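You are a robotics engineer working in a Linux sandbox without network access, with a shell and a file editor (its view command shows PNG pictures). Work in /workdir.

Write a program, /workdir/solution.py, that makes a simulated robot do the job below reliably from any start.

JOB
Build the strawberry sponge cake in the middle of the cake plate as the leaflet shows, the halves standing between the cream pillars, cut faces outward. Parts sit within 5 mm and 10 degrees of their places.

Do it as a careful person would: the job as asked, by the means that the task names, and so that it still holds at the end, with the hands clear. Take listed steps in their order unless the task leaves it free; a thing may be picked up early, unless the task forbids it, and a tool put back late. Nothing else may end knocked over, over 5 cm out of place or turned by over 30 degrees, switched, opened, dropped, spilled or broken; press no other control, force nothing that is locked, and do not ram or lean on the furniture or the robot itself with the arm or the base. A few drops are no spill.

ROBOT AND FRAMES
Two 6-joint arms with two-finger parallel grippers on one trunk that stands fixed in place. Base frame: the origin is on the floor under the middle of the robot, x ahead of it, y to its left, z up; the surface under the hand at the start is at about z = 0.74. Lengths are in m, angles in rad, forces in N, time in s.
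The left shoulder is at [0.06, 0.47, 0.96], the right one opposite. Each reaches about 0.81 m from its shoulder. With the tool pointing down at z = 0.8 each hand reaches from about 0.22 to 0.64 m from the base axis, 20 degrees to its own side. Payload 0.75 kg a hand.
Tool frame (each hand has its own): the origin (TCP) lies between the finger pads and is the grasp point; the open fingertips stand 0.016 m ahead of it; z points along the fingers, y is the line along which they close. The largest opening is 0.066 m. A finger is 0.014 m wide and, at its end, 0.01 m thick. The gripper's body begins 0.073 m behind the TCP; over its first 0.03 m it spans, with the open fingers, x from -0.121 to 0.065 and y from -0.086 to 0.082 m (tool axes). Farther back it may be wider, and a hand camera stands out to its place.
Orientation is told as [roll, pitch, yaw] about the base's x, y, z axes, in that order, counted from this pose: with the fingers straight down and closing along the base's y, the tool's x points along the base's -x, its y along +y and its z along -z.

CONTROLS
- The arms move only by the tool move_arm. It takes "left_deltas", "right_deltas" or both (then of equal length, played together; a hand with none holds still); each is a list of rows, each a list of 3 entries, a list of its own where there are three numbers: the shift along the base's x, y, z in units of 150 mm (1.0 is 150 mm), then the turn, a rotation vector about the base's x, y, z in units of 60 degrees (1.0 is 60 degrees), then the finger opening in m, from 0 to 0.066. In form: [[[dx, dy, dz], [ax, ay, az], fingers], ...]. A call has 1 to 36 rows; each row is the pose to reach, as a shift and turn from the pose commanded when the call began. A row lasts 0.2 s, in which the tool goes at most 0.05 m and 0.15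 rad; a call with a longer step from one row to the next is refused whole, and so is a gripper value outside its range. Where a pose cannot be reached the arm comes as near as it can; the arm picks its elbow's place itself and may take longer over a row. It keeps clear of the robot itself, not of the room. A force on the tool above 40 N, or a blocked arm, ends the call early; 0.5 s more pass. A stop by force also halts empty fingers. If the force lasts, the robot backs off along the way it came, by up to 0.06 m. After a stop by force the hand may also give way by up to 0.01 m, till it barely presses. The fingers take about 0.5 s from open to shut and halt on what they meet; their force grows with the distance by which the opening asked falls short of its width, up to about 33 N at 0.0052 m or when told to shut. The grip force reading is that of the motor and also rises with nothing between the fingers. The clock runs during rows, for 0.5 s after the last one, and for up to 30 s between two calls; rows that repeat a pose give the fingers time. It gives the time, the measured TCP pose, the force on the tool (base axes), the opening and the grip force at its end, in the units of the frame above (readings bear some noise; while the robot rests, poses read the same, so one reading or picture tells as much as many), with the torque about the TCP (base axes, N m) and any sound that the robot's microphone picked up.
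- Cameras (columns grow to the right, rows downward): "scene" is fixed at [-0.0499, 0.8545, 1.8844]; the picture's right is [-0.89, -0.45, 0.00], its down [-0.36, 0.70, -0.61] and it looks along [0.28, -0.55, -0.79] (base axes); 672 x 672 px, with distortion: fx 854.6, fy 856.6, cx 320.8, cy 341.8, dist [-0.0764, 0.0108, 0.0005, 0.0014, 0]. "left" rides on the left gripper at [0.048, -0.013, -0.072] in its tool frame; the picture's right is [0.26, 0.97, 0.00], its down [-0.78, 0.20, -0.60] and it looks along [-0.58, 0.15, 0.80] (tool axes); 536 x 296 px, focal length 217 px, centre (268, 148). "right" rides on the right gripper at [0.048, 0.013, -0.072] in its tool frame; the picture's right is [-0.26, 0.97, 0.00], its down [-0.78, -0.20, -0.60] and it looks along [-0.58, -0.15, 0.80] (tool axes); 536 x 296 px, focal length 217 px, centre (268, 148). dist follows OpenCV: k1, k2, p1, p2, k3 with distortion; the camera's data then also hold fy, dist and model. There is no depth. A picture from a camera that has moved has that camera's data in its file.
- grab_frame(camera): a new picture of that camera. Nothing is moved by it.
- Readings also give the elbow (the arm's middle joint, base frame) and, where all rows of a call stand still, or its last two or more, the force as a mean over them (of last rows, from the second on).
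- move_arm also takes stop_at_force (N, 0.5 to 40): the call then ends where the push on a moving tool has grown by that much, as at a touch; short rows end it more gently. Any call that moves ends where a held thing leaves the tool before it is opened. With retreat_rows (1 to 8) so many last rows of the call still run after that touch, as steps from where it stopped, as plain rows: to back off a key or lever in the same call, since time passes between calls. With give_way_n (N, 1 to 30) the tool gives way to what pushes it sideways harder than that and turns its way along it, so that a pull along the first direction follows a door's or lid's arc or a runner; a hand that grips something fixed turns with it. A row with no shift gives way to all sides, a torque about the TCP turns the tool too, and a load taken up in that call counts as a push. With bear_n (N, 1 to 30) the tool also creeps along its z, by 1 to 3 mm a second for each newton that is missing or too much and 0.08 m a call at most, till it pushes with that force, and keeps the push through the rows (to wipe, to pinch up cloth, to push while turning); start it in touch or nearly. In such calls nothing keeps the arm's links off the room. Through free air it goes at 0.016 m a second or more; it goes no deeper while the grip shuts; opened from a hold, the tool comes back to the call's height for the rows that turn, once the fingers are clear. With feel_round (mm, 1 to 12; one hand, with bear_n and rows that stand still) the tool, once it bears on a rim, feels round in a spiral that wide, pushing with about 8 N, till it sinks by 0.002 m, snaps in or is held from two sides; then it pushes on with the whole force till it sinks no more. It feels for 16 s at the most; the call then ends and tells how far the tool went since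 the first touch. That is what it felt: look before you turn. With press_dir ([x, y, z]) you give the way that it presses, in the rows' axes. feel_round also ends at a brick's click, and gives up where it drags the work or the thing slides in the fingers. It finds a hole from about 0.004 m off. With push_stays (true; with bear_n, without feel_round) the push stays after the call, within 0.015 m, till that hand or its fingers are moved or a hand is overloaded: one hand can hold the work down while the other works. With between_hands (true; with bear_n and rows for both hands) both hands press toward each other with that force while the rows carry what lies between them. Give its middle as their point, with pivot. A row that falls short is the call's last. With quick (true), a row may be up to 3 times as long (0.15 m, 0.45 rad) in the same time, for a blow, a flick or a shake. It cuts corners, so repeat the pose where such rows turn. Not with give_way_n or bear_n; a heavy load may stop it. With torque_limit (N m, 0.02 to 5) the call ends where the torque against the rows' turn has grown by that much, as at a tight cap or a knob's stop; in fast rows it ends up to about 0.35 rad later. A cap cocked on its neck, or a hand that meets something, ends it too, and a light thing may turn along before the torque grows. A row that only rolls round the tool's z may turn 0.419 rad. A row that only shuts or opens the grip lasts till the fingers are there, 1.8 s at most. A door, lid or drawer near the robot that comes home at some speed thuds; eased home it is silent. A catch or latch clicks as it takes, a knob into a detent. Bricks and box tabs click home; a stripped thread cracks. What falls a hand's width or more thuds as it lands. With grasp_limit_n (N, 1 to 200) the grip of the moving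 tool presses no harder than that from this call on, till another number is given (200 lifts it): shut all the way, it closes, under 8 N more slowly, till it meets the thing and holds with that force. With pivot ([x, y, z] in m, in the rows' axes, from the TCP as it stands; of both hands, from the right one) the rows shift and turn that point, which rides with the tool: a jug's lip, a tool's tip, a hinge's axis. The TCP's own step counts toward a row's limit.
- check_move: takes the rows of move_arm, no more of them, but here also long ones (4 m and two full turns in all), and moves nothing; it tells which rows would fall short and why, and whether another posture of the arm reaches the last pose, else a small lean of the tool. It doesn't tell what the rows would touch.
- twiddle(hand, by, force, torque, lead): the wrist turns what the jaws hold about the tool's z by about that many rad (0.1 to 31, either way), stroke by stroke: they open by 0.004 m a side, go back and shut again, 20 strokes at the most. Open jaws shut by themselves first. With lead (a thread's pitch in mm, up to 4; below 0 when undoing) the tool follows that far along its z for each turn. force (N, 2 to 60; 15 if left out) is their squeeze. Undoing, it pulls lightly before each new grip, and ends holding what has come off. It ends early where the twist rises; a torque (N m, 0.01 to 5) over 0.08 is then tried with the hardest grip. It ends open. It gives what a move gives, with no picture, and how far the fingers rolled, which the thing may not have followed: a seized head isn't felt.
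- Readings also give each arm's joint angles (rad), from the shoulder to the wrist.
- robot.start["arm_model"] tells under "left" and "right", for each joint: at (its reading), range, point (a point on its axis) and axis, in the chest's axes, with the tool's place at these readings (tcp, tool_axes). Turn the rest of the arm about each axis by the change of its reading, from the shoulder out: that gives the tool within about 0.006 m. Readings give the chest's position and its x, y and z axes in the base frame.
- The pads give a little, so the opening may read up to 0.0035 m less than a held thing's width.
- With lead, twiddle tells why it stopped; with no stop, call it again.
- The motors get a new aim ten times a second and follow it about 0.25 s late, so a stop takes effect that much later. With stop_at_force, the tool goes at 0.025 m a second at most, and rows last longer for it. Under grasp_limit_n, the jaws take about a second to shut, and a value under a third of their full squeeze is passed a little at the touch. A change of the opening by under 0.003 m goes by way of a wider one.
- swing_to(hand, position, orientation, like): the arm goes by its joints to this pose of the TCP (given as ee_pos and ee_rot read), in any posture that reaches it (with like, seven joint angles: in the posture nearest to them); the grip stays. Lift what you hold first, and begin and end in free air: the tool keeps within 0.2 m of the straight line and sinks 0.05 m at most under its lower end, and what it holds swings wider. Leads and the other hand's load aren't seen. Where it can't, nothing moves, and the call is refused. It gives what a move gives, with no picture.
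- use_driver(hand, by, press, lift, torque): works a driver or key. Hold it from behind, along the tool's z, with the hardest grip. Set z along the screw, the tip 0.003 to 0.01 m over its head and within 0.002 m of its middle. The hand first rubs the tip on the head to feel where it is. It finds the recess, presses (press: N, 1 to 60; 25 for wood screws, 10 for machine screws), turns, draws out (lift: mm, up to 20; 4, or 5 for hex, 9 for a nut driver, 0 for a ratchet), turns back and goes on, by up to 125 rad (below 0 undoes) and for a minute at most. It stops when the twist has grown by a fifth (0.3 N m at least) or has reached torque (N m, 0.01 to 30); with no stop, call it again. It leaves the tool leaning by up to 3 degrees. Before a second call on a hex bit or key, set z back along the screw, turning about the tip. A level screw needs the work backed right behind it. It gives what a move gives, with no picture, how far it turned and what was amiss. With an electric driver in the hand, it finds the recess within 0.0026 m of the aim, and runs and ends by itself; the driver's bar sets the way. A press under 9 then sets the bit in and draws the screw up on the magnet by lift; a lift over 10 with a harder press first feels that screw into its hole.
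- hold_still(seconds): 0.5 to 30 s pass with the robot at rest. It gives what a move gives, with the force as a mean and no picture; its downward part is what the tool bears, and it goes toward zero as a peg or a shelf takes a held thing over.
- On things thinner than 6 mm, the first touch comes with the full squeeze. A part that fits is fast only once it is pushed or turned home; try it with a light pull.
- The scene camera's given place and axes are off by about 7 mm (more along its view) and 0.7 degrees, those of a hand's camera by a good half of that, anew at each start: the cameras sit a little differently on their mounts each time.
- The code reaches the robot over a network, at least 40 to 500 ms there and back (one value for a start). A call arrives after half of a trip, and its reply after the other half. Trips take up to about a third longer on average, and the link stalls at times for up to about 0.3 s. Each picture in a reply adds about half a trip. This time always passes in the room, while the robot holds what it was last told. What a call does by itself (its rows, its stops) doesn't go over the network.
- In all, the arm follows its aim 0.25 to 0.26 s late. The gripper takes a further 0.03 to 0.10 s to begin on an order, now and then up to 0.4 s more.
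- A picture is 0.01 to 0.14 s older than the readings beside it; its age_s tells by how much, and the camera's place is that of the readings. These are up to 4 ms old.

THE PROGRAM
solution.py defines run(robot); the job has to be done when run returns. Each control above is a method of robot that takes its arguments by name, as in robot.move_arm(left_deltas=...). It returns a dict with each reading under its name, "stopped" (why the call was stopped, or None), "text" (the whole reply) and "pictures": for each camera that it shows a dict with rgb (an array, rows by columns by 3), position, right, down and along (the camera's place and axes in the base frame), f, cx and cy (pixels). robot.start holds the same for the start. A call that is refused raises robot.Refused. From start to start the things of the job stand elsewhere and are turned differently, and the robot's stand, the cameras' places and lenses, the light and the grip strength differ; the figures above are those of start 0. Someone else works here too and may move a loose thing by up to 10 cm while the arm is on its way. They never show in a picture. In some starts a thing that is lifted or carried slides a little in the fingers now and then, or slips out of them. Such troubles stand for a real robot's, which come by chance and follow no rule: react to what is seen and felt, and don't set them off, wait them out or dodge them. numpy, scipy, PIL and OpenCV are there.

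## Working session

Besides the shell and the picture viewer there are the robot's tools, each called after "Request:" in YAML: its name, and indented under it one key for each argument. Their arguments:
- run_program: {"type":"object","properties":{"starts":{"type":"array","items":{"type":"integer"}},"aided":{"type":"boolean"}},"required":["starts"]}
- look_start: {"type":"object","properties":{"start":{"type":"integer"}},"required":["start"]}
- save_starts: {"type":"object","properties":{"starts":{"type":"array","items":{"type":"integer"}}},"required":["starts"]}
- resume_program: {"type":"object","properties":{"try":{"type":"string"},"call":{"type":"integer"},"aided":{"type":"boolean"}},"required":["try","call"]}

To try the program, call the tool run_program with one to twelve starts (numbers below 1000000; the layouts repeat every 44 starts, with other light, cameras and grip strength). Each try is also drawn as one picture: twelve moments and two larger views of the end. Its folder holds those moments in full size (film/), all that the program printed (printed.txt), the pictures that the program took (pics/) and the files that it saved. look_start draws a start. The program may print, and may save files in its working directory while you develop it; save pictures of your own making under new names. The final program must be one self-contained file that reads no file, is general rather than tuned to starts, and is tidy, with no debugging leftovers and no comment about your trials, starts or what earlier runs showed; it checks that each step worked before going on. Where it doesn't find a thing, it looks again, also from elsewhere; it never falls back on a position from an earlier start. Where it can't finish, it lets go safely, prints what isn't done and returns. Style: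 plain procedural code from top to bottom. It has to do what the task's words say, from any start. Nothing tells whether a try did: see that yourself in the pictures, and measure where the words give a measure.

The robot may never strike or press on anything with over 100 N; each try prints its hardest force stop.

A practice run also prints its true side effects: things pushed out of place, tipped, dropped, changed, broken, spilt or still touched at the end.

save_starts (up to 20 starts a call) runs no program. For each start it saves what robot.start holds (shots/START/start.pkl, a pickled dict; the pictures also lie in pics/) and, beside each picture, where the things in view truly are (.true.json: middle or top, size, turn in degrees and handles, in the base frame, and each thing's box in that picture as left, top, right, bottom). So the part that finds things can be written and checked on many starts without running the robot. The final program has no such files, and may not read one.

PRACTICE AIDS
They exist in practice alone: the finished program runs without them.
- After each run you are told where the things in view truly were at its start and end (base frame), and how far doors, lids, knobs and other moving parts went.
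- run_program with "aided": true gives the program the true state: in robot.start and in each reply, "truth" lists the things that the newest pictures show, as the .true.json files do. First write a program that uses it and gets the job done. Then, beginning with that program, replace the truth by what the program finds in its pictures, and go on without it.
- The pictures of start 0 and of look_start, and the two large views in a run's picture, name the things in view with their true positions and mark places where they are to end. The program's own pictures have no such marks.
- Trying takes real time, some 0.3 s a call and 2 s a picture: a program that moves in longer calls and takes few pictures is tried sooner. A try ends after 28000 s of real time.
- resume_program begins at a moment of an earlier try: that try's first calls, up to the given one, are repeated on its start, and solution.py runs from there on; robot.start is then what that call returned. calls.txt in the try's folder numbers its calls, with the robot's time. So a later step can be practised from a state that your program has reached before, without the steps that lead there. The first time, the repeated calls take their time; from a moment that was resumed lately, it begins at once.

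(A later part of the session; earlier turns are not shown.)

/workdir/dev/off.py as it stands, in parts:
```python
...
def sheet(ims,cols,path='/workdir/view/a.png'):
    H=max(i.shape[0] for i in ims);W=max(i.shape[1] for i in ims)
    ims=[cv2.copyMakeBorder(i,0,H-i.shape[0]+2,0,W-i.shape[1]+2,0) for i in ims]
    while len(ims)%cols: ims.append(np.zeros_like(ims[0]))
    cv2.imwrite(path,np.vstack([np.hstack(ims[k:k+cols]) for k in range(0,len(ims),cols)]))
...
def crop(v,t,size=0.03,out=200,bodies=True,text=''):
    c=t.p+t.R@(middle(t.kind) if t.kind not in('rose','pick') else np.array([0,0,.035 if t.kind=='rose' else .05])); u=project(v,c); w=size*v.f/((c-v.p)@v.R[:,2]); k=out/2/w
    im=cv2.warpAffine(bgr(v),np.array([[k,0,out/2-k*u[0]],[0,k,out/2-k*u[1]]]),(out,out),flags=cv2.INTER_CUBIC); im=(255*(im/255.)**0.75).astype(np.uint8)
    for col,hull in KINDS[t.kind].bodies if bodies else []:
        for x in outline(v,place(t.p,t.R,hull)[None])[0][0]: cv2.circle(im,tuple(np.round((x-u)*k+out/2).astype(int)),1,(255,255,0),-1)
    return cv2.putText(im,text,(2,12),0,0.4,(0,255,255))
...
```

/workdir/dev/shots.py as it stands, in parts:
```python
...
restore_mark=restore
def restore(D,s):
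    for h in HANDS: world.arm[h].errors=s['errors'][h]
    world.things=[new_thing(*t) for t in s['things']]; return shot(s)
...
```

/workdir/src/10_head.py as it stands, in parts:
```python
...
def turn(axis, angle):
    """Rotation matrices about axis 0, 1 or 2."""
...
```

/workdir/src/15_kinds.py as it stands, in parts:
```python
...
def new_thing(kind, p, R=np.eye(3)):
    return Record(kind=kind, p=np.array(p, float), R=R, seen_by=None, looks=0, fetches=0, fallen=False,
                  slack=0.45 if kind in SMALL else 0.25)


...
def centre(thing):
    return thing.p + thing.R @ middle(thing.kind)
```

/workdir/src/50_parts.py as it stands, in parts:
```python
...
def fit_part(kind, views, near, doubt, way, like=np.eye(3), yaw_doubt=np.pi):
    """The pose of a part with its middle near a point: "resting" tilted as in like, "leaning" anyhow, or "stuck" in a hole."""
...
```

```bash
cd /workdir; cat dev/mk.sh dev/mkt.sh dev/wrap.py dev/hook.py dev/tip.py dev/k8.py dev/k7.py dev/story.py; ls runs tries 2>/dev/null | tail -30; ls
```

```text
# usage: mk.sh [test file that replaces run]
cd /workdir; cat src/*.py $1 dev/hook.py dev/wrap.py > solution.py; python3 -m pyflakes solution.py 2>/dev/null | grep -v redefinition; python3 -c "compile(open('solution.py').read(),'s','exec')"
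cd /workdir; cat src/*.py dev/hook.py dev/tip.py dev/wrap.py > solution.py; python3 -m pyflakes solution.py 2>/dev/null | grep -v redefinition; python3 -c "compile(open('solution.py').read(),'s','exec')"
_run = run
def run(robot):
    try: _run(Spy(robot))
    except RuntimeError as e: log('TIME LIMIT'); print(e)
    except Exception: log(traceback.format_exc()); print(traceback.format_exc())
    finally:
        log('END', [(t.kind, (t.p * 1e3).round(1), round(np.degrees(bearing(t.R[:, 0])))) for t in world.things if t.kind not in ('pedestal', 'holder')]); dump()


# ================= dev hooks
import pickle, time, traceback
np.set_printoptions(precision=1, suppress=True, linewidth=200)
DEV = Record(file=None, shots=[], t0=time.time(), tag='', stages=[], moves=[], fits=[], limit=3200)
def log(*a):
    if DEV.file is None: DEV.file = open('log.txt', 'w')
    print('%6.1f %5.0f %4.0f' % (world.reply['clock'], time.time() - DEV.t0, time.process_time()), *a, file=DEV.file, flush=True)
class Spy:
    def __init__(self, robot): self.r, self.start, self.Refused, self.n = robot, robot.start, robot.Refused, 0
    def move_arm(self, **k):
        self.n += 1
        if world.reply['clock'] > DEV.limit: raise RuntimeError('dev time limit')
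        r = self.r.move_arm(**k)
        if r['stopped'] or not r['text'].startswith('clock'): log('STOPPED', r['stopped'], r['text'].split('clock')[0][:300].replace('\n', ' '))
        for key in r:
            if 'sound' in key and r[key]: log('SOUND', r[key])
        return r
    def grab_frame(self, camera):
        self.n += 1
        r = self.r.grab_frame(camera=camera)
        if camera != 'scene':
            pic = dict(r['pictures'][camera]); pic['rgb'] = cv2.imencode('.png', pic['rgb'])[1]
            DEV.shots.append(dict(hand=camera, pic=pic, truth=r.get('truth'), tag=DEV.tag, call=self.n, state={k: v for k, v in world.reply.items() if k not in ('text', 'pictures', 'truth')},
                                  errors={h: world.arm[h].errors.copy() for h in HANDS}, things=[(t.kind, t.p.copy(), t.R.copy()) for t in world.things]))
        return r
_send = send
def send(hand, poses, **k):
    arm = world.arm[hand]; moving = arm.moving.copy(); r = _send(hand, poses, **k)
    DEV.moves.append(dict(hand=hand, poses=poses, read=read_pose(hand), moving=moving, load=len(arm.load), clock=world.reply['clock'], force=world.reply[hand + '_contact_force'], ran=r, opening=arm.opening, gap=gap(hand), who=traceback.extract_stack()[-3].name + '<' + traceback.extract_stack()[-4].name))
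    return r
def dump():
    start = {k: v for k, v in world.robot.start.items()}
    for k in range(0, len(DEV.shots), 80): pickle.dump(DEV.shots[k:k + 80], open('shots_%02d.pkl' % (k // 80), 'wb'))
    pickle.dump(dict(start=start, shots=[], fits=DEV.fits, moves=DEV.moves, errors={h: world.arm[h].errors for h in HANDS}), open('log.pkl', 'wb'))
def _held(*a): DEV.shots[-1]['held'] = a
def _mark(kind):
    log('MARK', kind, 'call', world.robot.n)
    state = {k: v for k, v in vars(world).items() if k not in ('robot', 'reply')}
    keep = [(t, t.__dict__.pop('views', None)) for t in world.things]
    pickle.dump(state, open('mark_%d.pkl' % world.robot.n, 'wb'))
    for t, v in keep:
        if v is not None: t.views = v
DEV.held, DEV.mark = _held, _mark

# dev only: tips parts out of the fingers, to practise the recovery
def tip_out(hop):
    hand, arm = hop.hand, world.arm[hop.hand]; p, R = tool(hand)
    for k in range(200):
        R2 = rotation(0.75 * (1 - k / 400) * outward(DEV.rng.uniform(0, 6.28))) @ R
        if reachable(hand, p, R2) and reachable(hand, p + 0.03 * UP, R2) and hand_room(hand, p[None], R2[None])[0] > 0.015: break
    else: return
    glide(hand, p, R2); log('INJECTED TIP', hop.thing.kind, p * 1e3)
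    arm.hop = None; fingers(hand, min(WIDEST, hop.grip.opening + 0.008)); glide(hand, p + 0.03 * UP, R2); arm.hop = hop
    fingers(hand, 0.0)
def due(kind, where):
    if not hasattr(DEV, 'rng'):
        DEV.rng = np.random.default_rng(int(abs(world.robot.start['left_ee_pos'][0] * 1e4 + world.robot.start['left_contact_force'][0] * 1e6)))
    chance, left = TIPS.get((kind, where), (0, 0))
    if left and DEV.rng.random() < chance:
        TIPS[kind, where] = chance, left - 1
        return True
_pick_up, _put_down = pick_up, put_down
def pick_up(hop, rise):
    first = not hasattr(hop.thing, 'views') or hop.thing.R[2, 2] > 0.98 and not getattr(hop.thing, 'was_down', False)
    if hop.thing.R[2, 2] < 0.9: hop.thing.was_down = True
    _pick_up(hop, rise)
    if first and due(hop.thing.kind, 'start'): tip_out(hop)
def put_down(hop, heights):
    if hop.end.p[2] > 0.777 and not getattr(hop.thing, 'was_down', False) and due(hop.thing.kind, 'end'):
        p, R = gripped(hop.end, hop.grip); glide(hop.hand, p + 0.035 * UP, R); tip_out(hop)
    return _put_down(hop, heights)
TIPS = {('half', 'start'): (0.6, 2), ('half', 'end'): (0.3, 1)}
DEV.limit = 1900
def build_cake():
    for tries_left in (2, 1, 0):
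        try: return complete(["pillared sponge", "half"])
        except Unfinished as reason:
            log("DEAD END", reason); doubt_all()
"""Planning sim: one toppled part at a random place, mid-job."""
exec(open('/workdir/dev/simjob.py').read().split("if __name__")[0])
rng=np.random.default_rng(1); kind=sys.argv[1]; where=sys.argv[2]
for run in sys.argv[3:]:
    marks=[l.split() for l in open(f'runs/{run}/log.txt') if 'MARK' in l]; call=[m[-1] for m in marks if m[4]==kind][0]
    for rep in range(3):
        state(run,call)
        for t in world.things: t.fallen=False; t.looks=0; t.fetches=0
        OUT.clear(); t0=time.time()
        if kind=='half' and length(the("pillared sponge").p - work_site().p) > 0.012: the("pillared sponge").p=work_site().p
        th=known(kind)[rng.integers(len(known(kind)))]; tilt=KINDS[kind].lies[0 if rng.random()<0.7 else -1]
        R=turn(2,rng.uniform(0,6.28))@turn(1,tilt); c=centre(th)+np.r_[rng.normal(size=2)*0.01,0] if where=='here' else places(kind)[rng.integers(KINDS[kind].count)].p*(1,1,0)+0
        if where!='here': c=c+(layers()[-1].p-c)*(1,1,0)*rng.uniform(0.1,0.3)
        if kind=='pick' and where=='here': c=c+0.06*outward(rng.uniform(0,6.28))
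        c[2]=floor_under(c)-(R[2]@(hull(kind)-middle(kind)).T).min(); th.p,th.R=c-R@middle(kind),R
        # the other parts of this kind count as obstacles only
        goals=places(kind); hops=[]
        try:
            for n in range(8):
                if min(offset(th,g) for g in places(kind))<0.1: break
                hop=next_hop([th],places(kind))
                if hop.cost > 4 * HOP_COST and hop.thing.kind in SMALL: hop=min([hop,fetch(th)],key=lambda h:h.cost)
                if np.isinf(hop.cost): OUT.append('INF'); break
                cost=hop.cost; carry(hop); OUT[-1]+='(%.0f%s)'%(cost,'u' if th.R[2,2]>0.98 else '')
            else: OUT.append('ENDLESS')
        except Unfinished as e: OUT.append('FAIL')
        print(run[4:],(c[:2]*1e3).round(),'%.2f'%from_shoulder(c),'%.1f'%tilt,*OUT,'%.0fs'%(time.time()-t0),flush=True)
exec(open('/workdir/dev/shots.py').read().split('if __name__')[0])
import builtins
def log(*a): LOG.append(a)
for run in sys.argv[2:]:
    D=restore_mark(run,0); S=D['shots']; clocks=np.array([s['state']['clock'] for s in S])
    for l in open(f'runs/{run}/log.txt'):
        w=l.split()
        if len(w)>5 and w[3]=='examine' and w[5]==sys.argv[1] and int(w[-1])>30:
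            i=int(np.argmin(np.abs(clocks-float(w[0])))); V=[restore(D,S[k]) for k in (i-1,i)]
            T=[t for t in (S[i]['truth'] or [])+(S[i-1]['truth'] or []) if NAMES.get(t['name'])==w[5] and t.get('tilt',0)>30]
            if not T: continue
            th=min(known(w[5]),key=lambda t:length(centre(t)-T[0]['centre'])); LOG=[]
            f=fit_toppled(w[5],V,centre(th),0.004); c=place(f.p,f.R,hull(w[5])@np.eye(3)); mid=f.p+f.R@((hull(w[5]).min(0)+hull(w[5]).max(0))/2)
            print(run[4:],w[0],'old',w[6],w[-1],LOG[0][0],'tilt %.0f true %d'%(np.degrees(np.arccos(f.R[2,2])),T[0]['tilt']),'xz %.2f'%f.R[2,0],(mid-T[0]['centre'])*1e3,'dir %.0f'%np.degrees(bearing(f.R[:,2])),T[0]['yaw'])
import sys,re
for run in sys.argv[1:]:
    out=[]; last=None
    for l in open(f'/workdir/runs/{run}/log.txt'):
        w=l.split()
        if len(w)<4 or not re.match(r'[\d.]+$',w[0]): continue
        k=w[3]
        if k=='plan': last=l
        if k=='grasp': 
            c=re.search(r'(left|right) ([\d.inf-]+)',last); out.append('%s%s%s'%(w[5][0],w[4][0].upper(),c.group(2).split('.')[0])+('' if w[5] in('pillared','nested') else '/t'+l.split('tilt ')[1].split()[0]))
        if k=='put': out[-1]+='>'+l.split('tilt ')[1].split()[0]
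        if k=='examine' and int(w[-1])>20: out.append('(%s)'%w[-1])
        if k=='OFFSET' and float(w[4])<1: out.append('ok')
        if k=='INJECTED': out.append('TIP@%s'%w[0].split('.')[0])
        if k=='stock': out.append('stock'+''.join(re.findall(r'\d',l.split('stock')[1].split(']')[0])))
        if k=='LOST' and 'not held' not in l: out.append('!'+'_'.join(w[-3:]))
        if k=='BAD': out.append('BAD%.0f'%(float(w[-1])*1e3))
        if k in('DEAD','STOPPED','ASTRAY','FALLEN'): out.append(k)
    print(run,' '.join(out)); print()
017_start62
017_start66
017_start68
017_start69
017_start70
017_start74
018_start45
018_start49
018_start50
018_start52
018_start53
018_start54
018_start55
018_start57
018_start60
018_start64
018_start65
018_start71
019_start101
019_start103
019_start105
019_start107
019_start89
019_start90
019_start91
019_start92
019_start94
019_start95
019_start97
019_start99
dev
pics
runs
shots
solution.py
src
start0
view
```

```bash
cd /workdir; python3 dev/story.py 019_start89 019_start90 019_start92 019_start94 019_start95 019_start99 019_start101 019_start103 019_start107 | cut -c1-900; cat dev/simjob.py; cat dev/shots.py; cat dev/ed.py
```

```text
019_start89 stock0000 pL0>30 ok pR0>23 hL0/t0 TIP@306 BAD0 stock0000 hL0/t0>0 ok hL1/t0 TIP@493 BAD0 stock1000 stock0000 hL12/t0>0 hL12/t0>0 hL12/t0>0 hL12/t0>0 hL13/t8>8 hL18/t0>0 hL18/t0>0 hL18/t0>0 hL18/t0>0 hL18/t0>0 hL24/t0>0 hL24/t0>0 hL24/t0>0 hL24/t0>0 hL24/t0>0 hL30/t0>0 hL30/t0>0 hL30/t0>0 hL30/t0>0 hL30/t0>0 hL36/t0>0 hL36/t0>0 hL36/t0

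019_start90 stock0000 (64) pL0>23 ok pL0>23 ok pL0>23 ok hL0/t0 TIP@289 BAD0 stock0000 hL1/t0>0 ok hL1/t8 TIP@461 BAD0 stock0000 hL12/t0>0 hL12/t0 TIP@654 BAD0 stock0000 hL12/t0>0 hL12/t0 STOPPED ASTRAY BAD0 stock0000 (104) !where_it_was stock0000 (90) (93) hL15/t0>0 (90) (106) hL17/t0>0 (112) hL18/t0>0 hL18/t0>0 hL21/t0>0 (90) hL21/t0>0 (109) hL24/t0>0 hL24/t0>0 hL27/t0>0 (90) hL27/t0>0 (105) hL30/t0>0 hL30/t0>0 hL33/t0>0 (90) hL35/t0>0 (107) hL36/t0>0 hL36/t0>0 hL39/t0>0 (90) hL39/t0>0 (104) hL42/t0

019_start92 stock0000 pL0>15 ok pL0>15 ok pL0>15 ok hL0/t0 TIP@278 BAD0 stock1000 stock1000 stock0000 hL0/t0>0 ok hL1/t0>0 ok hL1/t0>0 ok hL1/t0>0 ok hL1/t8 TIP@695 BAD0 stock0000 hL12/t8>8 (104) hL14/t38>38 (108) hL16/t8>8 (104) hL18/t0>0 hL18/t0>0 hL22/t0>0 (104) hL24/t0>0 hL24/t0 STOPPED ASTRAY BAD0 stock0000 (90) hL15/t0>0 (90) hL21/t0>0 (90) hL27/t0>0 (90) hL29/t0>0 (112) hL30/t0>0 hL33/t0>0 (90) hL33/t0>0 (103) hL36/t0>0 hL36/t8>7 (104) hL1/t8>8 ok pL-3>23 ok hL10/t45>45 hL1/t0>0 ok hL13/t1>1 (100)

019_start94 stock0000 (64) rR15/t30>30 (64) pL1>38 ok pR0>8 hL0/t0 TIP@369 BAD0 stock0000 hL0/t0 TIP@500 BAD0 stock0000 hL0/t0>0 ok hL1/t0>0 ok hL3/t15>15 ok pR-4>15 hL13/t23>23 hL0/t0>0 ok (107) hL15/t8>8 hL2/t15>15 ok pL-1>23 hL15/t0>0 (105) hL22/t0>0 (110) hL27/t0>0 (109) hL31/t57>52 hL5/t8>8 hL2/t15>15 ok pR0>15 pR0>8 ok pR0>8 ok pR0>8 ok pR0>15 hR1/t0>0 ok pR-2>15 hL1/t8>8 ok pR0>15 ok

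019_start95 stock0000 pL0>15 ok hL0/t0 TIP@200 BAD0 stock0000 hL0/t0 TIP@313 BAD0 stock0000 hL0/t0>0 ok hL1/t0>0 ok hL1/t0>0 ok hL2/t15 TIP@550 BAD0 stock0000 (90) (108) hR8/t52>38 hR0/t0>0 ok hR1/t0>0 ok pR-4>15 ok hL13/t30>30 hL0/t0>0 ok (108) hL16/t0>0 (106) hL16/t0>0 (112) hL21/t0>0 (113) hL22/t0>0 (103) hL28/t0>0 (111) hL29/t0>0 (104) hL34/t0>0 (104) hL12/t1>1 (106) hL35/t0>0 (99) hL39/t47>52 pL1>15 ok hL4/t15>15 ok pL-2>23 ok hL40/t0>0 (105) hL41/t53>52 hL0/t0>0 ok

019_start99 stock0000 pL0>8 ok hL0/t0 TIP@216 BAD0 stock0000 hL0/t0 TIP@335 BAD0 stock0000 hL1/t8 TIP@458 BAD0 stock0000 hL12/t0>0 hL12/t23>23 hL12/t0>0 (104) (102) hL16/t0>0 (104) hL16/t8>8 (104) hL18/t0>0 hL18/t0>0 hL18/t0>0 hL21/t0>0 (105) hL21/t0>0 (111) hL24/t0>0 hL24/t0>0 hL24/t0>0 hL27/t0>0 (106) hL27/t0>0 (104) hL30/t0>0 hL30/t0>0 hL30/t0>0 hL33/t0>0 (104) hL33/t0>0 (104) hL36/t0>0 hL36/t0>0 hL36/t0>0 hL39/t0>0 (100) hL39/t0>0 (103) hL42/t0>0 hL42/t0>0 hL42/t0>0 (102)

019_start101 stock0000 pL0>8 ok pL0>8 ok hL0/t0>0 ok hL0/t0>0 ok hL0/t0 TIP@316 BAD0 stock0000 hL1/t0 TIP@434 BAD0 stock0000 hL0/t0>0 ok hL1/t8>8 ok pL-5>8 ok (104) hL5/t38>38 hL0/t0>0 ok hL1/t0>0 ok hL17/t8>8 (104) hL12/t1>1 (113) hL21/t0>0 (108) hL27/t0>0 (104) hL33/t0>0 (110) hL39/t0>0 (104) hL8/t52>52 hL3/t0>0 hL0/t0>0 ok

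019_start103 stock0000 (87) rL12/t23>23 (84) pL1>38 ok pL1>38 ok pL1>38 ok pL1>38 hL1/t0 TIP@344 BAD0 stock0000 hL1/t0>0 ok hL2/t15 TIP@517 BAD0 stock0000 (102) hL2/t15>15 ok hL2/t15>15 ok hL2/t15 TIP@737 BAD0 stock0000 (106) hL13/t8>8 (104) hL15/t8>8 (113) hL15/t0>0 (105) hL18/t0>0 hL21/t0>0 (101) hL21/t0>0 (109) hL24/t0>0 hL27/t0>0 (104) hL27/t0>0 (105) hL30/t0>0 hL33/t0>0 (105) hL33/t0>0 (104) hL36/t0>0 hL37/t15>15 (108) hL2/t15>15 ok pL-0>30 hL21/t0>0 (106) hL28/t0>0 (104) hL33/t0>0 (109) hL39/t0>0 (105) hL39/t0>0 (104) hL39/t0>0 (109)

019_start107 stock1000 (64) rL16/t52>52 (64) pL1>38 ok stock0000 pR0>15 hL1/t0 TIP@362 BAD0 stock0000 hL1/t0 TIP@481 BAD0 stock0000 hL1/t0>0 ok hL1/t8>8 ok hL2/t8>8 ok pR-3>23 hL1/t8>8 ok hL7/t38>38 hL1/t0>0 ok pR-2>23 (90) hL16/t0>0 (98) (104) hL18/t0>0 (104) hL10/t52>52 hL2/t15>15 ok hL2/t8>8 ok hL30/t0>0 (111) hL17/t8>8 (105) hL27/t15>15 (110) hL32/t0>0 (112) hL14/t7>7 (104) hL12/t52>52 hL4/t15>15 hL1/t0>0 ok pR0>15 ok

"""Runs the job logic on true layouts with perfect execution."""
exec(open('/workdir/dev/simplan.py').read().split("def goals_for")[0])
OUT=[]
def log(*a): pass
def measure(hand,t): t.seen_by=hand
def sight(hand,stack):
    for t in stack: t.seen_by=hand
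def search_table(kind): pass
def recover(s): raise s
def carry(hop):
    rough=hop.grip is not None
    if not rough: choose_spins(hop)
    t=hop.thing
    for h in HANDS: world.arm[h].parked=h!=hop.hand
    riders=[o for o in known('half') if t.kind=='pillared sponge' and on_cake(o)]; before=new_thing(t.kind,t.p,t.R)
    t.p,t.R=hop.end.p,hop.end.R; take_along(riders,before,t)
    direct=min(offset(t,g) for g in places(t.kind))<0.1
    OUT.append({'pillared sponge':'S','nested sponge':'N'}.get(t.kind,t.kind[0])+hop.hand[0].upper()+('t' if hop.turns else '%.0f'%hop.cost if direct else '>')+'!'*rough)
if __name__=='__main__':
  for i in map(int,sys.argv[1:]):
    from_truth(i); c=the('plate').p; t0=time.time(); OUT.clear(); n={k:len(known(k)) for k in KINDS}
    for kinds in (["pillared sponge", "half", "pillared sponge"],["nested sponge"],["berry","pick"]):
        for kind in kinds:
            try:
                while kind in SMALL and kind!='pick' and missing(kind):
                    p,R=resting_places(new_thing(kind,[0,0,0])); k=dice.choice(np.flatnonzero((p[:,1]*(1 if kind=='half' else -1)>0.25)&(p[:,0]<0.55))); world.things.append(new_thing(kind,p[k],R[k]))
                if known(kind): build(kind)
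            except Unfinished as e: OUT.append('FAIL-'+kind)
            except IndexError: OUT.append('?')
    print(i,*['%.2f'%length((c-SHOULDER[h])[:2]) for h in HANDS],*OUT,'%.0fs'%(time.time()-t0),flush=True)
"""usage: shots.py RUN idx... : shows logged pictures with the believed things drawn in"""
exec(open('/workdir/dev/off.py').read())
restore_mark=restore
def restore(D,s):
    for h in HANDS: world.arm[h].errors=s['errors'][h]
    world.things=[new_thing(*t) for t in s['things']]; return shot(s)
def draw(v):
    im=bgr(v)
    for t in world.things:
        K=KINDS[t.kind]
        pts=[project(v,place(t.p,t.R,lathe([(c[3],c[2])],np.arange(0,6.28,0.15))+(c[0],c[1],0))) for c in getattr(K,'circles',[])]
        if t.kind in SMALL: pts+=[outline(v,place(t.p,t.R,b)[None],14)[0][0] for _,b in K.bodies]
        for x in np.vstack(pts+[np.zeros((0,2))]):
            if np.abs(x).max()<1e4: cv2.circle(im,tuple(np.round(x).astype(int)),0,(255,255,0),-1)
    return im
if __name__=='__main__':
    D=load(sys.argv[1]); S=D['shots']
    if len(sys.argv)==2: print(' '.join('%d:%s@%.0f'%(i,s['tag'].replace(' ','_')[:9],s['state']['clock']) for i,s in enumerate(S)))
    else: sheet([cv2.putText(draw(restore(D,S[int(i)])),'%s %s %.0fs'%(i,S[int(i)]['tag'],S[int(i)]['state']['clock']),(3,290),0,0.5,(0,255,255)) for i in sys.argv[2:]],3 if len(sys.argv)>6 else 2)
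def sub(path, old, new, count=1):
    path=path if path.startswith('/') else '/workdir/src/'+path.replace('.py','')+'.py'
    s=open(path).read(); assert old in s,(path,old); open(path,'w').write(s.replace(old,new,count))
def between(path, a, b, new):
    path=path if path.startswith('/') else '/workdir/src/'+path.replace('.py','')+'.py'
    s=open(path).read(); i=s.index(a); j=s.index(b,i+1) if b else len(s); open(path,'w').write(s[:i]+new+s[j:])
```

```bash
cd /workdir; (timeout 280 python3 dev/k7.py half 019_start101 019_start107 019_start94 2>&1 | cut -c1-150 | head -40) & (timeout 280 python3 dev/k7.py half 019_start90 019_start99 2>&1 | cut -c1-150 | head -30 > /tmp/b.txt) ; wait; cat /tmp/b.txt; cat dev/off.py; cat dev/k1.py
```

```text
start101 659.6 old 0.53 104 toppled 0.53 0.57 tilt 104 true 108 xz 0.97 [-2.35 -3.03 -0.02] dir -109 -67.0
start101 864.1 old 0.61 104 toppled 0.61 0.63 tilt 104 true 108 xz 0.97 [-1.37 -1.83 -0.02] dir -110 -64.0
start101 930.8 old 0.41 113 toppled 0.33 0.43 tilt 106 true 108 xz 0.93 [-2.67 -2.45 -0.03] dir 101 147.0
start101 989.4 old 0.46 108 toppled 0.37 0.47 tilt 106 true 108 xz 0.88 [-3.47 -1.86  1.07] dir 106 149.0
start101 1021.0 old 0.55 104 toppled 0.47 0.56 tilt 109 true 108 xz 0.92 [-3.14 -2.14  1.14] dir 105 150.0
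start101 1078.0 old 0.47 110 toppled 0.39 0.47 tilt 108 true 108 xz 0.86 [-3.42 -2.45  1.49] dir 107 152.0
start101 1108.8 old 0.39 104 toppled 0.39 0.45 tilt 104 true 108 xz 0.97 [-4.09 -2.34 -0.02] dir 107 151.0
start107 993.0 old 0.41 90 toppled 0.41 0.49 tilt 92 true 107 xz -0.80 [-2.32  1.41  5.96] dir 98 165.0
start107 1031.5 old 0.50 98 toppled 0.40 0.59 tilt 98 true 107 xz 0.81 [5.21 1.05 0.29] dir 91 165.0
start107 1065.2 old 0.50 104 toppled 0.50 0.55 tilt 104 true 108 xz 0.97 [ 6.16  0.87 -0.02] dir 107 70.0
start107 1123.9 old 0.61 104 toppled 0.61 0.67 tilt 112 true 108 xz 0.91 [6.12 1.39 0.73] dir 105 65.0
start107 1288.1 old 0.55 111 toppled 0.45 0.55 tilt 111 true 108 xz 0.94 [4.61 0.51 0.75] dir 105 147.0
start107 1347.8 old 0.44 105 toppled 0.35 0.43 tilt 107 true 108 xz 0.92 [4.28 1.13 1.81] dir 104 148.0
start107 1407.6 old 0.48 110 toppled 0.39 0.48 tilt 111 true 108 xz 0.91 [ 4.99 -0.31  1.65] dir 106 150.0
start107 1454.0 old 0.55 112 toppled 0.45 0.55 tilt 113 true 108 xz 0.92 [ 4.63 -0.04  1.07] dir 106 149.0
start107 1512.8 old 0.46 104 toppled 0.46 0.50 tilt 104 true 108 xz 0.97 [ 3.71  0.47 -0.02] dir 107 151.0
start94 937.7 old 0.62 107 toppled 0.53 0.62 tilt 108 true 108 xz 0.93 [-2.08 -0.91  0.69] dir 162 -155.0
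start94 1175.2 old 0.56 105 toppled 0.48 0.55 tilt 105 true 108 xz 0.94 [-1.37 -0.06  0.05] dir 161 -154.0
start94 1234.2 old 0.59 110 toppled 0.47 0.59 tilt 109 true 108 xz 0.93 [-2.13 -0.31  1.68] dir 163 -153.0
start94 1292.2 old 0.59 109 toppled 0.48 0.59 tilt 112 true 108 xz 0.91 [-1.7  -0.68  1.59] dir 167 -150.0
start90 937.0 old 0.11 104 toppled 0.00 0.00 tilt 90 true 108 xz -1.00 [ 0.19 -2.75  1.71] dir 49 179.0
start90 1022.9 old 0.64 90 toppled 0.00 0.00 tilt 90 true 108 xz -1.00 [ 3.29 -1.89  1.71] dir -80 179.0
start90 1040.4 old 0.56 93 toppled 0.00 0.00 tilt 90 true 108 xz -1.00 [2.02 3.17 1.71] dir -27 179.0
start90 1089.9 old 0.65 90 toppled 0.15 0.17 tilt 104 true 108 xz 0.97 [ 7.26  6.9  -0.02] dir 104 179.0
start90 1127.4 old 0.55 106 toppled 0.48 0.56 tilt 107 true 108 xz 0.94 [ 5.92  3.1  -0.7 ] dir -134 179.0
start90 1175.4 old 0.65 112 toppled 0.47 0.52 tilt 90 true 108 xz -1.00 [ 11.1  -12.98   1.71] dir -45 179.0
start90 1314.4 old 0.64 90 toppled 0.36 0.38 tilt 90 true 108 xz -1.00 [11.14 -1.53  1.71] dir -159 179.0
start90 1359.5 old 0.51 109 toppled 0.00 0.00 tilt 90 true 108 xz -1.00 [11.87 -0.66  1.71] dir -144 179.0
start90 1484.9 old 0.60 90 toppled 0.01 0.01 tilt 104 true 108 xz 0.97 [-2.32 -1.8  -0.02] dir -138 179.0
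start90 1528.3 old 0.70 105 toppled 0.00 0.00 tilt 90 true 108 xz -1.00 [ 1.92 -3.37  1.71] dir 33 179.0
start90 1649.0 old 0.63 90 toppled 0.35 0.37 tilt 90 true 108 xz -1.00 [11.07 -1.42  1.71] dir -159 179.0
start90 1694.9 old 0.58 107 toppled 0.27 0.29 tilt 90 true 108 xz -1.00 [ 7.66 -8.21  1.71] dir 67 179.0
start90 1827.0 old 0.62 90 toppled 0.35 0.36 tilt 104 true 108 xz 0.97 [ 7.18  3.16 -0.02] dir -136 179.0
start90 1874.9 old 0.57 104 toppled 0.00 0.00 tilt 90 true 108 xz -1.00 [4.01 8.45 1.71] dir 67 179.0
start99 760.4 old 0.62 104 toppled 0.21 0.22 tilt 90 true 108 xz -1.00 [-2.15 -0.84  1.71] dir 4 156.0
start99 783.3 old 0.63 102 toppled 0.00 0.00 tilt 90 true 108 xz -1.00 [-5.64  7.2   1.71] dir -109 156.0
start99 829.0 old 0.46 104 toppled 0.00 0.00 tilt 90 true 108 xz -1.00 [-1.6   4.51  1.71] dir -29 156.0
start99 878.0 old 0.57 104 toppled 0.02 0.02 tilt 90 true 108 xz -1.00 [ 2.36 -0.85  1.71] dir 157 156.0
start99 1047.6 old 0.52 105 toppled 0.27 0.35 tilt 108 true 108 xz 0.88 [ 0.28  5.08 -0.26] dir -161 156.0
start99 1095.0 old 0.65 111 toppled 0.00 0.00 tilt 90 true 108 xz -1.00 [-3.86  0.92  1.71] dir -173 156.0
start99 1263.5 old 0.53 106 toppled 0.64 0.70 tilt 106 true 108 xz 0.91 [ 0.27  4.53 -0.63] dir -165 156.0
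start99 1308.4 old 0.66 104 toppled 0.00 0.00 tilt 90 true 108 xz -1.00 [0.31 1.27 1.71] dir 24 156.0
start99 1475.8 old 0.52 104 toppled 0.21 0.27 tilt 103 true 108 xz 0.77 [-5.45 11.07  4.34] dir 146 156.0
start99 1521.0 old 0.58 104 toppled 0.00 0.00 tilt 90 true 108 xz -1.00 [-5.29 -3.75  1.71] dir -119 156.0
start99 1685.8 old 0.58 100 toppled 0.29 0.44 tilt 97 true 108 xz 0.86 [-3.56  9.95  2.73] dir 123 156.0
start99 1730.4 old 0.70 103 toppled 0.00 0.00 tilt 90 true 108 xz -1.00 [-1.98  7.7   1.71] dir 149 156.0
start99 1890.3 old 0.53 102 toppled 0.44 0.53 tilt 102 true 108 xz 0.96 [-1.4   7.2  -0.44] dir -157 156.0
"""Offline harness: loads the source parts and replays logged pictures."""
import glob,pickle,sys,time,os
for f in sorted(glob.glob('/workdir/src/*.py')): exec(compile(open(f).read(),f,'exec'))
np.set_printoptions(precision=2,suppress=True,linewidth=170)
def log(*a): print(*a)
DEV=Record(tag="",stages=[],fits=[],mark=lambda k:None,held=lambda *a:None)
def boot(start):
    world.reply=start; world.things=[]; world.trays=[]; world.blocked=[]; world.back=0.56; world.front=0.0; world.arm={}
    for h in HANDS:
        p,R=read_pose(h); pic=start['pictures'][h]
        world.setbacks=0; world.arm[h]=Record(hop=None,errors=NO_ERRORS,mount=(R.T@(pic['position']-p),R.T@picture_axes(pic)),opening=WIDEST,load=np.zeros((0,3)),parked=False,moving=np.zeros(6))
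def replay(h,r,state):
    world.robot=Record(grab_frame=lambda camera:r); world.reply=state
    v=snap(h); v.rgb=r['pictures'][h]['rgb']; v.truth=r.get('truth'); return v
def sheet(ims,cols,path='/workdir/view/a.png'):
    H=max(i.shape[0] for i in ims);W=max(i.shape[1] for i in ims)
    ims=[cv2.copyMakeBorder(i,0,H-i.shape[0]+2,0,W-i.shape[1]+2,0) for i in ims]
    while len(ims)%cols: ims.append(np.zeros_like(ims[0]))
    cv2.imwrite(path,np.vstack([np.hstack(ims[k:k+cols]) for k in range(0,len(ims),cols)]))
NAMES={'cake plate':'plate','pillared sponge':'pillared sponge','nested sponge':'nested sponge','strawberry half':'half','hulled strawberry':'berry','flower pick':'pick','sugar rose':'rose'}
def load(run):
    D=pickle.load(open(f'/workdir/runs/{run}/log.pkl','rb')); boot(D['start'])
    for f in sorted(glob.glob(f'/workdir/runs/{run}/shots_*.pkl')): D['shots']+=pickle.load(open(f,'rb'))
    return D
def shot(s):
    pic=dict(s['pic']); pic['rgb']=cv2.imdecode(pic['rgb'],1)
    v=replay(s['hand'],dict(pictures={s['hand']:pic},truth=s['truth']),s['state']); v.tag=s['tag']; v.call=s['call']; return v
def truth(D):
    T={}
    for t in (D['start'].get('truth') or [])+[t for s in D['shots'] for t in s['truth'] or []]: T[t['name'],tuple(np.round(t['centre'],2))]=t
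    return list(T.values())
def bgr(v): return np.ascontiguousarray(v.rgb[:,:,::-1])
def top(v,x0=.15,x1=.85,y0=-.7,y1=.7,z=.74,res=.003):
    X=np.stack(np.broadcast_arrays(np.arange(x1,x0,-res)[:,None],np.arange(y1,y0,-res),z),-1); u=project(v,X).astype(np.float32)
    im=cv2.remap(bgr(v),u[...,0],u[...,1],cv2.INTER_LINEAR); im[~np.isfinite(sample(v,'red',u))]=0; return im
def setup(s,run='012',cal='dev/cal12.pkl'):
    C=pickle.load(open('/workdir/'+cal,'rb')); D=load(f'{run}_start{s}')
    for h in HANDS: world.arm[h].errors=C[s][0][h]
    world.things=[new_thing(*t) for t in C[s][1]]; T=truth(D)
    a=np.array([[x for x in T if NAMES.get(x['name'])==t.kind][0]['centre'][:2] for t in world.things]); b=np.array([t.p[:2] for t in world.things])
    za,zb=a@[1,1j],b@[1,1j]; r=((zb-zb.mean())*np.conj(za-za.mean())).sum(); r/=abs(r)
    for t in T:
        z=(complex(*t['centre'][:2])-za.mean())*r+zb.mean(); t['c']=np.array([z.real,z.imag,t['centre'][2]]); t['a']=np.radians(t['yaw'])+np.angle(r); t['kind']=NAMES.get(t['name'],t['name'])
    return D,T,[shot(x) for x in D['shots']]
def crop(v,t,size=0.03,out=200,bodies=True,text=''):
    c=t.p+t.R@(middle(t.kind) if t.kind not in('rose','pick') else np.array([0,0,.035 if t.kind=='rose' else .05])); u=project(v,c); w=size*v.f/((c-v.p)@v.R[:,2]); k=out/2/w
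    im=cv2.warpAffine(bgr(v),np.array([[k,0,out/2-k*u[0]],[0,k,out/2-k*u[1]]]),(out,out),flags=cv2.INTER_CUBIC); im=(255*(im/255.)**0.75).astype(np.uint8)
    for col,hull in KINDS[t.kind].bodies if bodies else []:
        for x in outline(v,place(t.p,t.R,hull)[None])[0][0]: cv2.circle(im,tuple(np.round((x-u)*k+out/2).astype(int)),1,(255,255,0),-1)
    return cv2.putText(im,text,(2,12),0,0.4,(0,255,255))
def trays(V):
    world.trays=[find_tray([v for v in V if length(v.p-sp.p)<0.5],sp.p-(0.075,0,0),0.03) for sp in world.things[1:3]]; world.back=world.things[1].p[0]+0.115; world.front=world.back-0.395
def restore(run,mark=None):
    """World state from the last mark of a run, or from the last shot."""
    D=load(run); fs=sorted(glob.glob(f'/workdir/runs/{run}/mark_*.pkl'),key=lambda f:int(f.split('_')[-1][:-4]))
    if fs:
        vars(world).update(pickle.load(open(fs[-1 if mark is None else mark],'rb')))
        for t in world.things: t.fallen=getattr(t,'fallen',False); t.looks=getattr(t,'looks',0); t.fetches=getattr(t,'fetches',0)
    else:
        for h in HANDS: world.arm[h].errors=D['errors'][h]
        world.things=[new_thing(*t) for t in D['shots'][-1]['things']]
    return D
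def state(run,call):
    boot(pickle.load(open('/workdir/shots/0/start.pkl','rb'))); vars(world).update(pickle.load(open(f'/workdir/runs/{run}/mark_{call}.pkl','rb')))
exec(open('/workdir/dev/shots.py').read().split('if __name__')[0])
run=sys.argv[1]; D=load(run); S=D['shots']; kind=sys.argv[2]; ims=[]
for i in map(int,sys.argv[3:]):
    v=restore(D,S[i]); nxt=[new_thing(*t) for t in S[min(i+2,len(S)-1)]['things']]
    t=[x for x in nxt if x.kind==kind and not on_cake(x) and x.R[2,2]<0.9] or [x for x in world.things if x.kind==kind and x.R[2,2]<0.9]
    t=t[-1]
    tr=[x for x in S[i]['truth'] or [] if NAMES.get(x['name'])==kind]; tr=min(tr,key=lambda x:length(np.array(x['centre'])-centre(t))) if tr else None
    print(i,centre(t)*1e3,'x-axis',t.R[:,0],'z',t.R[:,2],{k:tr[k] for k in tr if k not in('name','box')} if tr else None)
    ims.append(crop(v,t,0.035 if kind!='pick' else 0.07,220,text=str(i)))
sheet(ims,7)
```

```bash
cd /workdir; cat > dev/k10.py <<'E'
exec(open('/workdir/dev/shots.py').read().split('if __name__')[0])
def log(*a): LOG.append(a)
ims=[]
for run in sys.argv[1:]:
    D=restore_mark(run,0); S=D['shots']; clocks=np.array([s['state']['clock'] for s in S]); n=0
    for l in open(f'runs/{run}/log.txt'):
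        w=l.split()
        if len(w)>5 and w[3]=='examine' and w[5]=='half' and int(w[-1])>30 and n<6:
            i=int(np.argmin(np.abs(clocks-float(w[0])))); V=[restore(D,S[k]) for k in (i-1,i)]
            nxt=[new_thing(*t) for t in S[min(i+1,len(S)-1)]['things']]; c=[t for t in nxt if t.kind=='half' and t.R[2,2]<0.9]
            if not c: continue
            th=c[-1]; LOG=[]; n+=1
            out=[]
            for tilt in (1.57,-1.82,-1.885,-1.95):
                f=fit_part('half',V,centre(th),0.004,'resting',turn(1,tilt)); out.append('%.2f'%f.score)
                if tilt==-1.885: g=f
            l=fit_part('half',V,centre(th),0.004,'leaning',g.R,0.1)
            print(run[4:],w[0],*out,'lean %.2f tilt %.0f'%(l.score,np.degrees(np.arccos(l.R[2,2]))),(centre(l)-centre(g))*1e3,'roll %.0f'%np.degrees(np.arcsin(l.R[2,1])))
            ims+=[crop(v,g,0.03,160,text=w[0]) for v in V]
sheet(ims,8)
E
timeout 500 python3 dev/k10.py 019_start101 019_start107 019_start94
```

```text
start101 659.6 0.27 0.53 0.53 0.50 lean 0.56 tilt 104 [-0.96  0.3   0.75] roll 11
start101 864.1 0.36 0.61 0.60 0.58 lean 0.64 tilt 106 [-0.58  0.02  0.44] roll 6
start101 930.8 0.29 0.33 0.33 0.33 lean 0.43 tilt 109 [ 0.74 -0.15 -1.26] roll 15
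start101 989.4 0.22 0.37 0.37 0.37 lean 0.47 tilt 109 [2.06 0.66 1.43] roll 21
start101 1021.0 0.29 0.47 0.48 0.46 lean 0.55 tilt 108 [0.95 0.25 1.07] roll 13
start101 1078.0 0.23 0.39 0.39 0.38 lean 0.47 tilt 110 [2.07 1.08 1.32] roll 21
start107 993.0 0.41 0.38 0.38 0.36 lean 0.43 tilt 102 [-1.05  0.31  0.98] roll -11
start107 1031.5 0.36 0.41 0.39 0.37 lean 0.65 tilt 107 [3.49 0.7  0.89] roll 38
start107 1065.2 0.28 0.50 0.50 0.51 lean 0.53 tilt 112 [-0.37 -0.09  0.21] roll -10
start107 1123.9 0.36 0.61 0.63 0.64 lean 0.67 tilt 113 [-1.01 -0.06  1.27] roll -7
start107 1288.1 0.28 0.45 0.47 0.46 lean 0.54 tilt 111 [ 0.52 -0.11  0.63] roll 9
start107 1347.8 0.22 0.35 0.35 0.34 lean 0.46 tilt 115 [2.26 0.49 1.91] roll 20
start94 937.7 0.30 0.54 0.55 0.53 lean 0.62 tilt 108 [0.02 0.87 0.43] roll 10
start94 1175.2 0.36 0.48 0.47 0.46 lean 0.54 tilt 109 [0.25 1.08 0.01] roll 12
start94 1234.2 0.26 0.46 0.46 0.44 lean 0.56 tilt 103 [-0.35  1.06  1.57] roll 12
start94 1292.2 0.25 0.48 0.49 0.46 lean 0.57 tilt 105 [-0.22  0.78  1.28] roll 11
```

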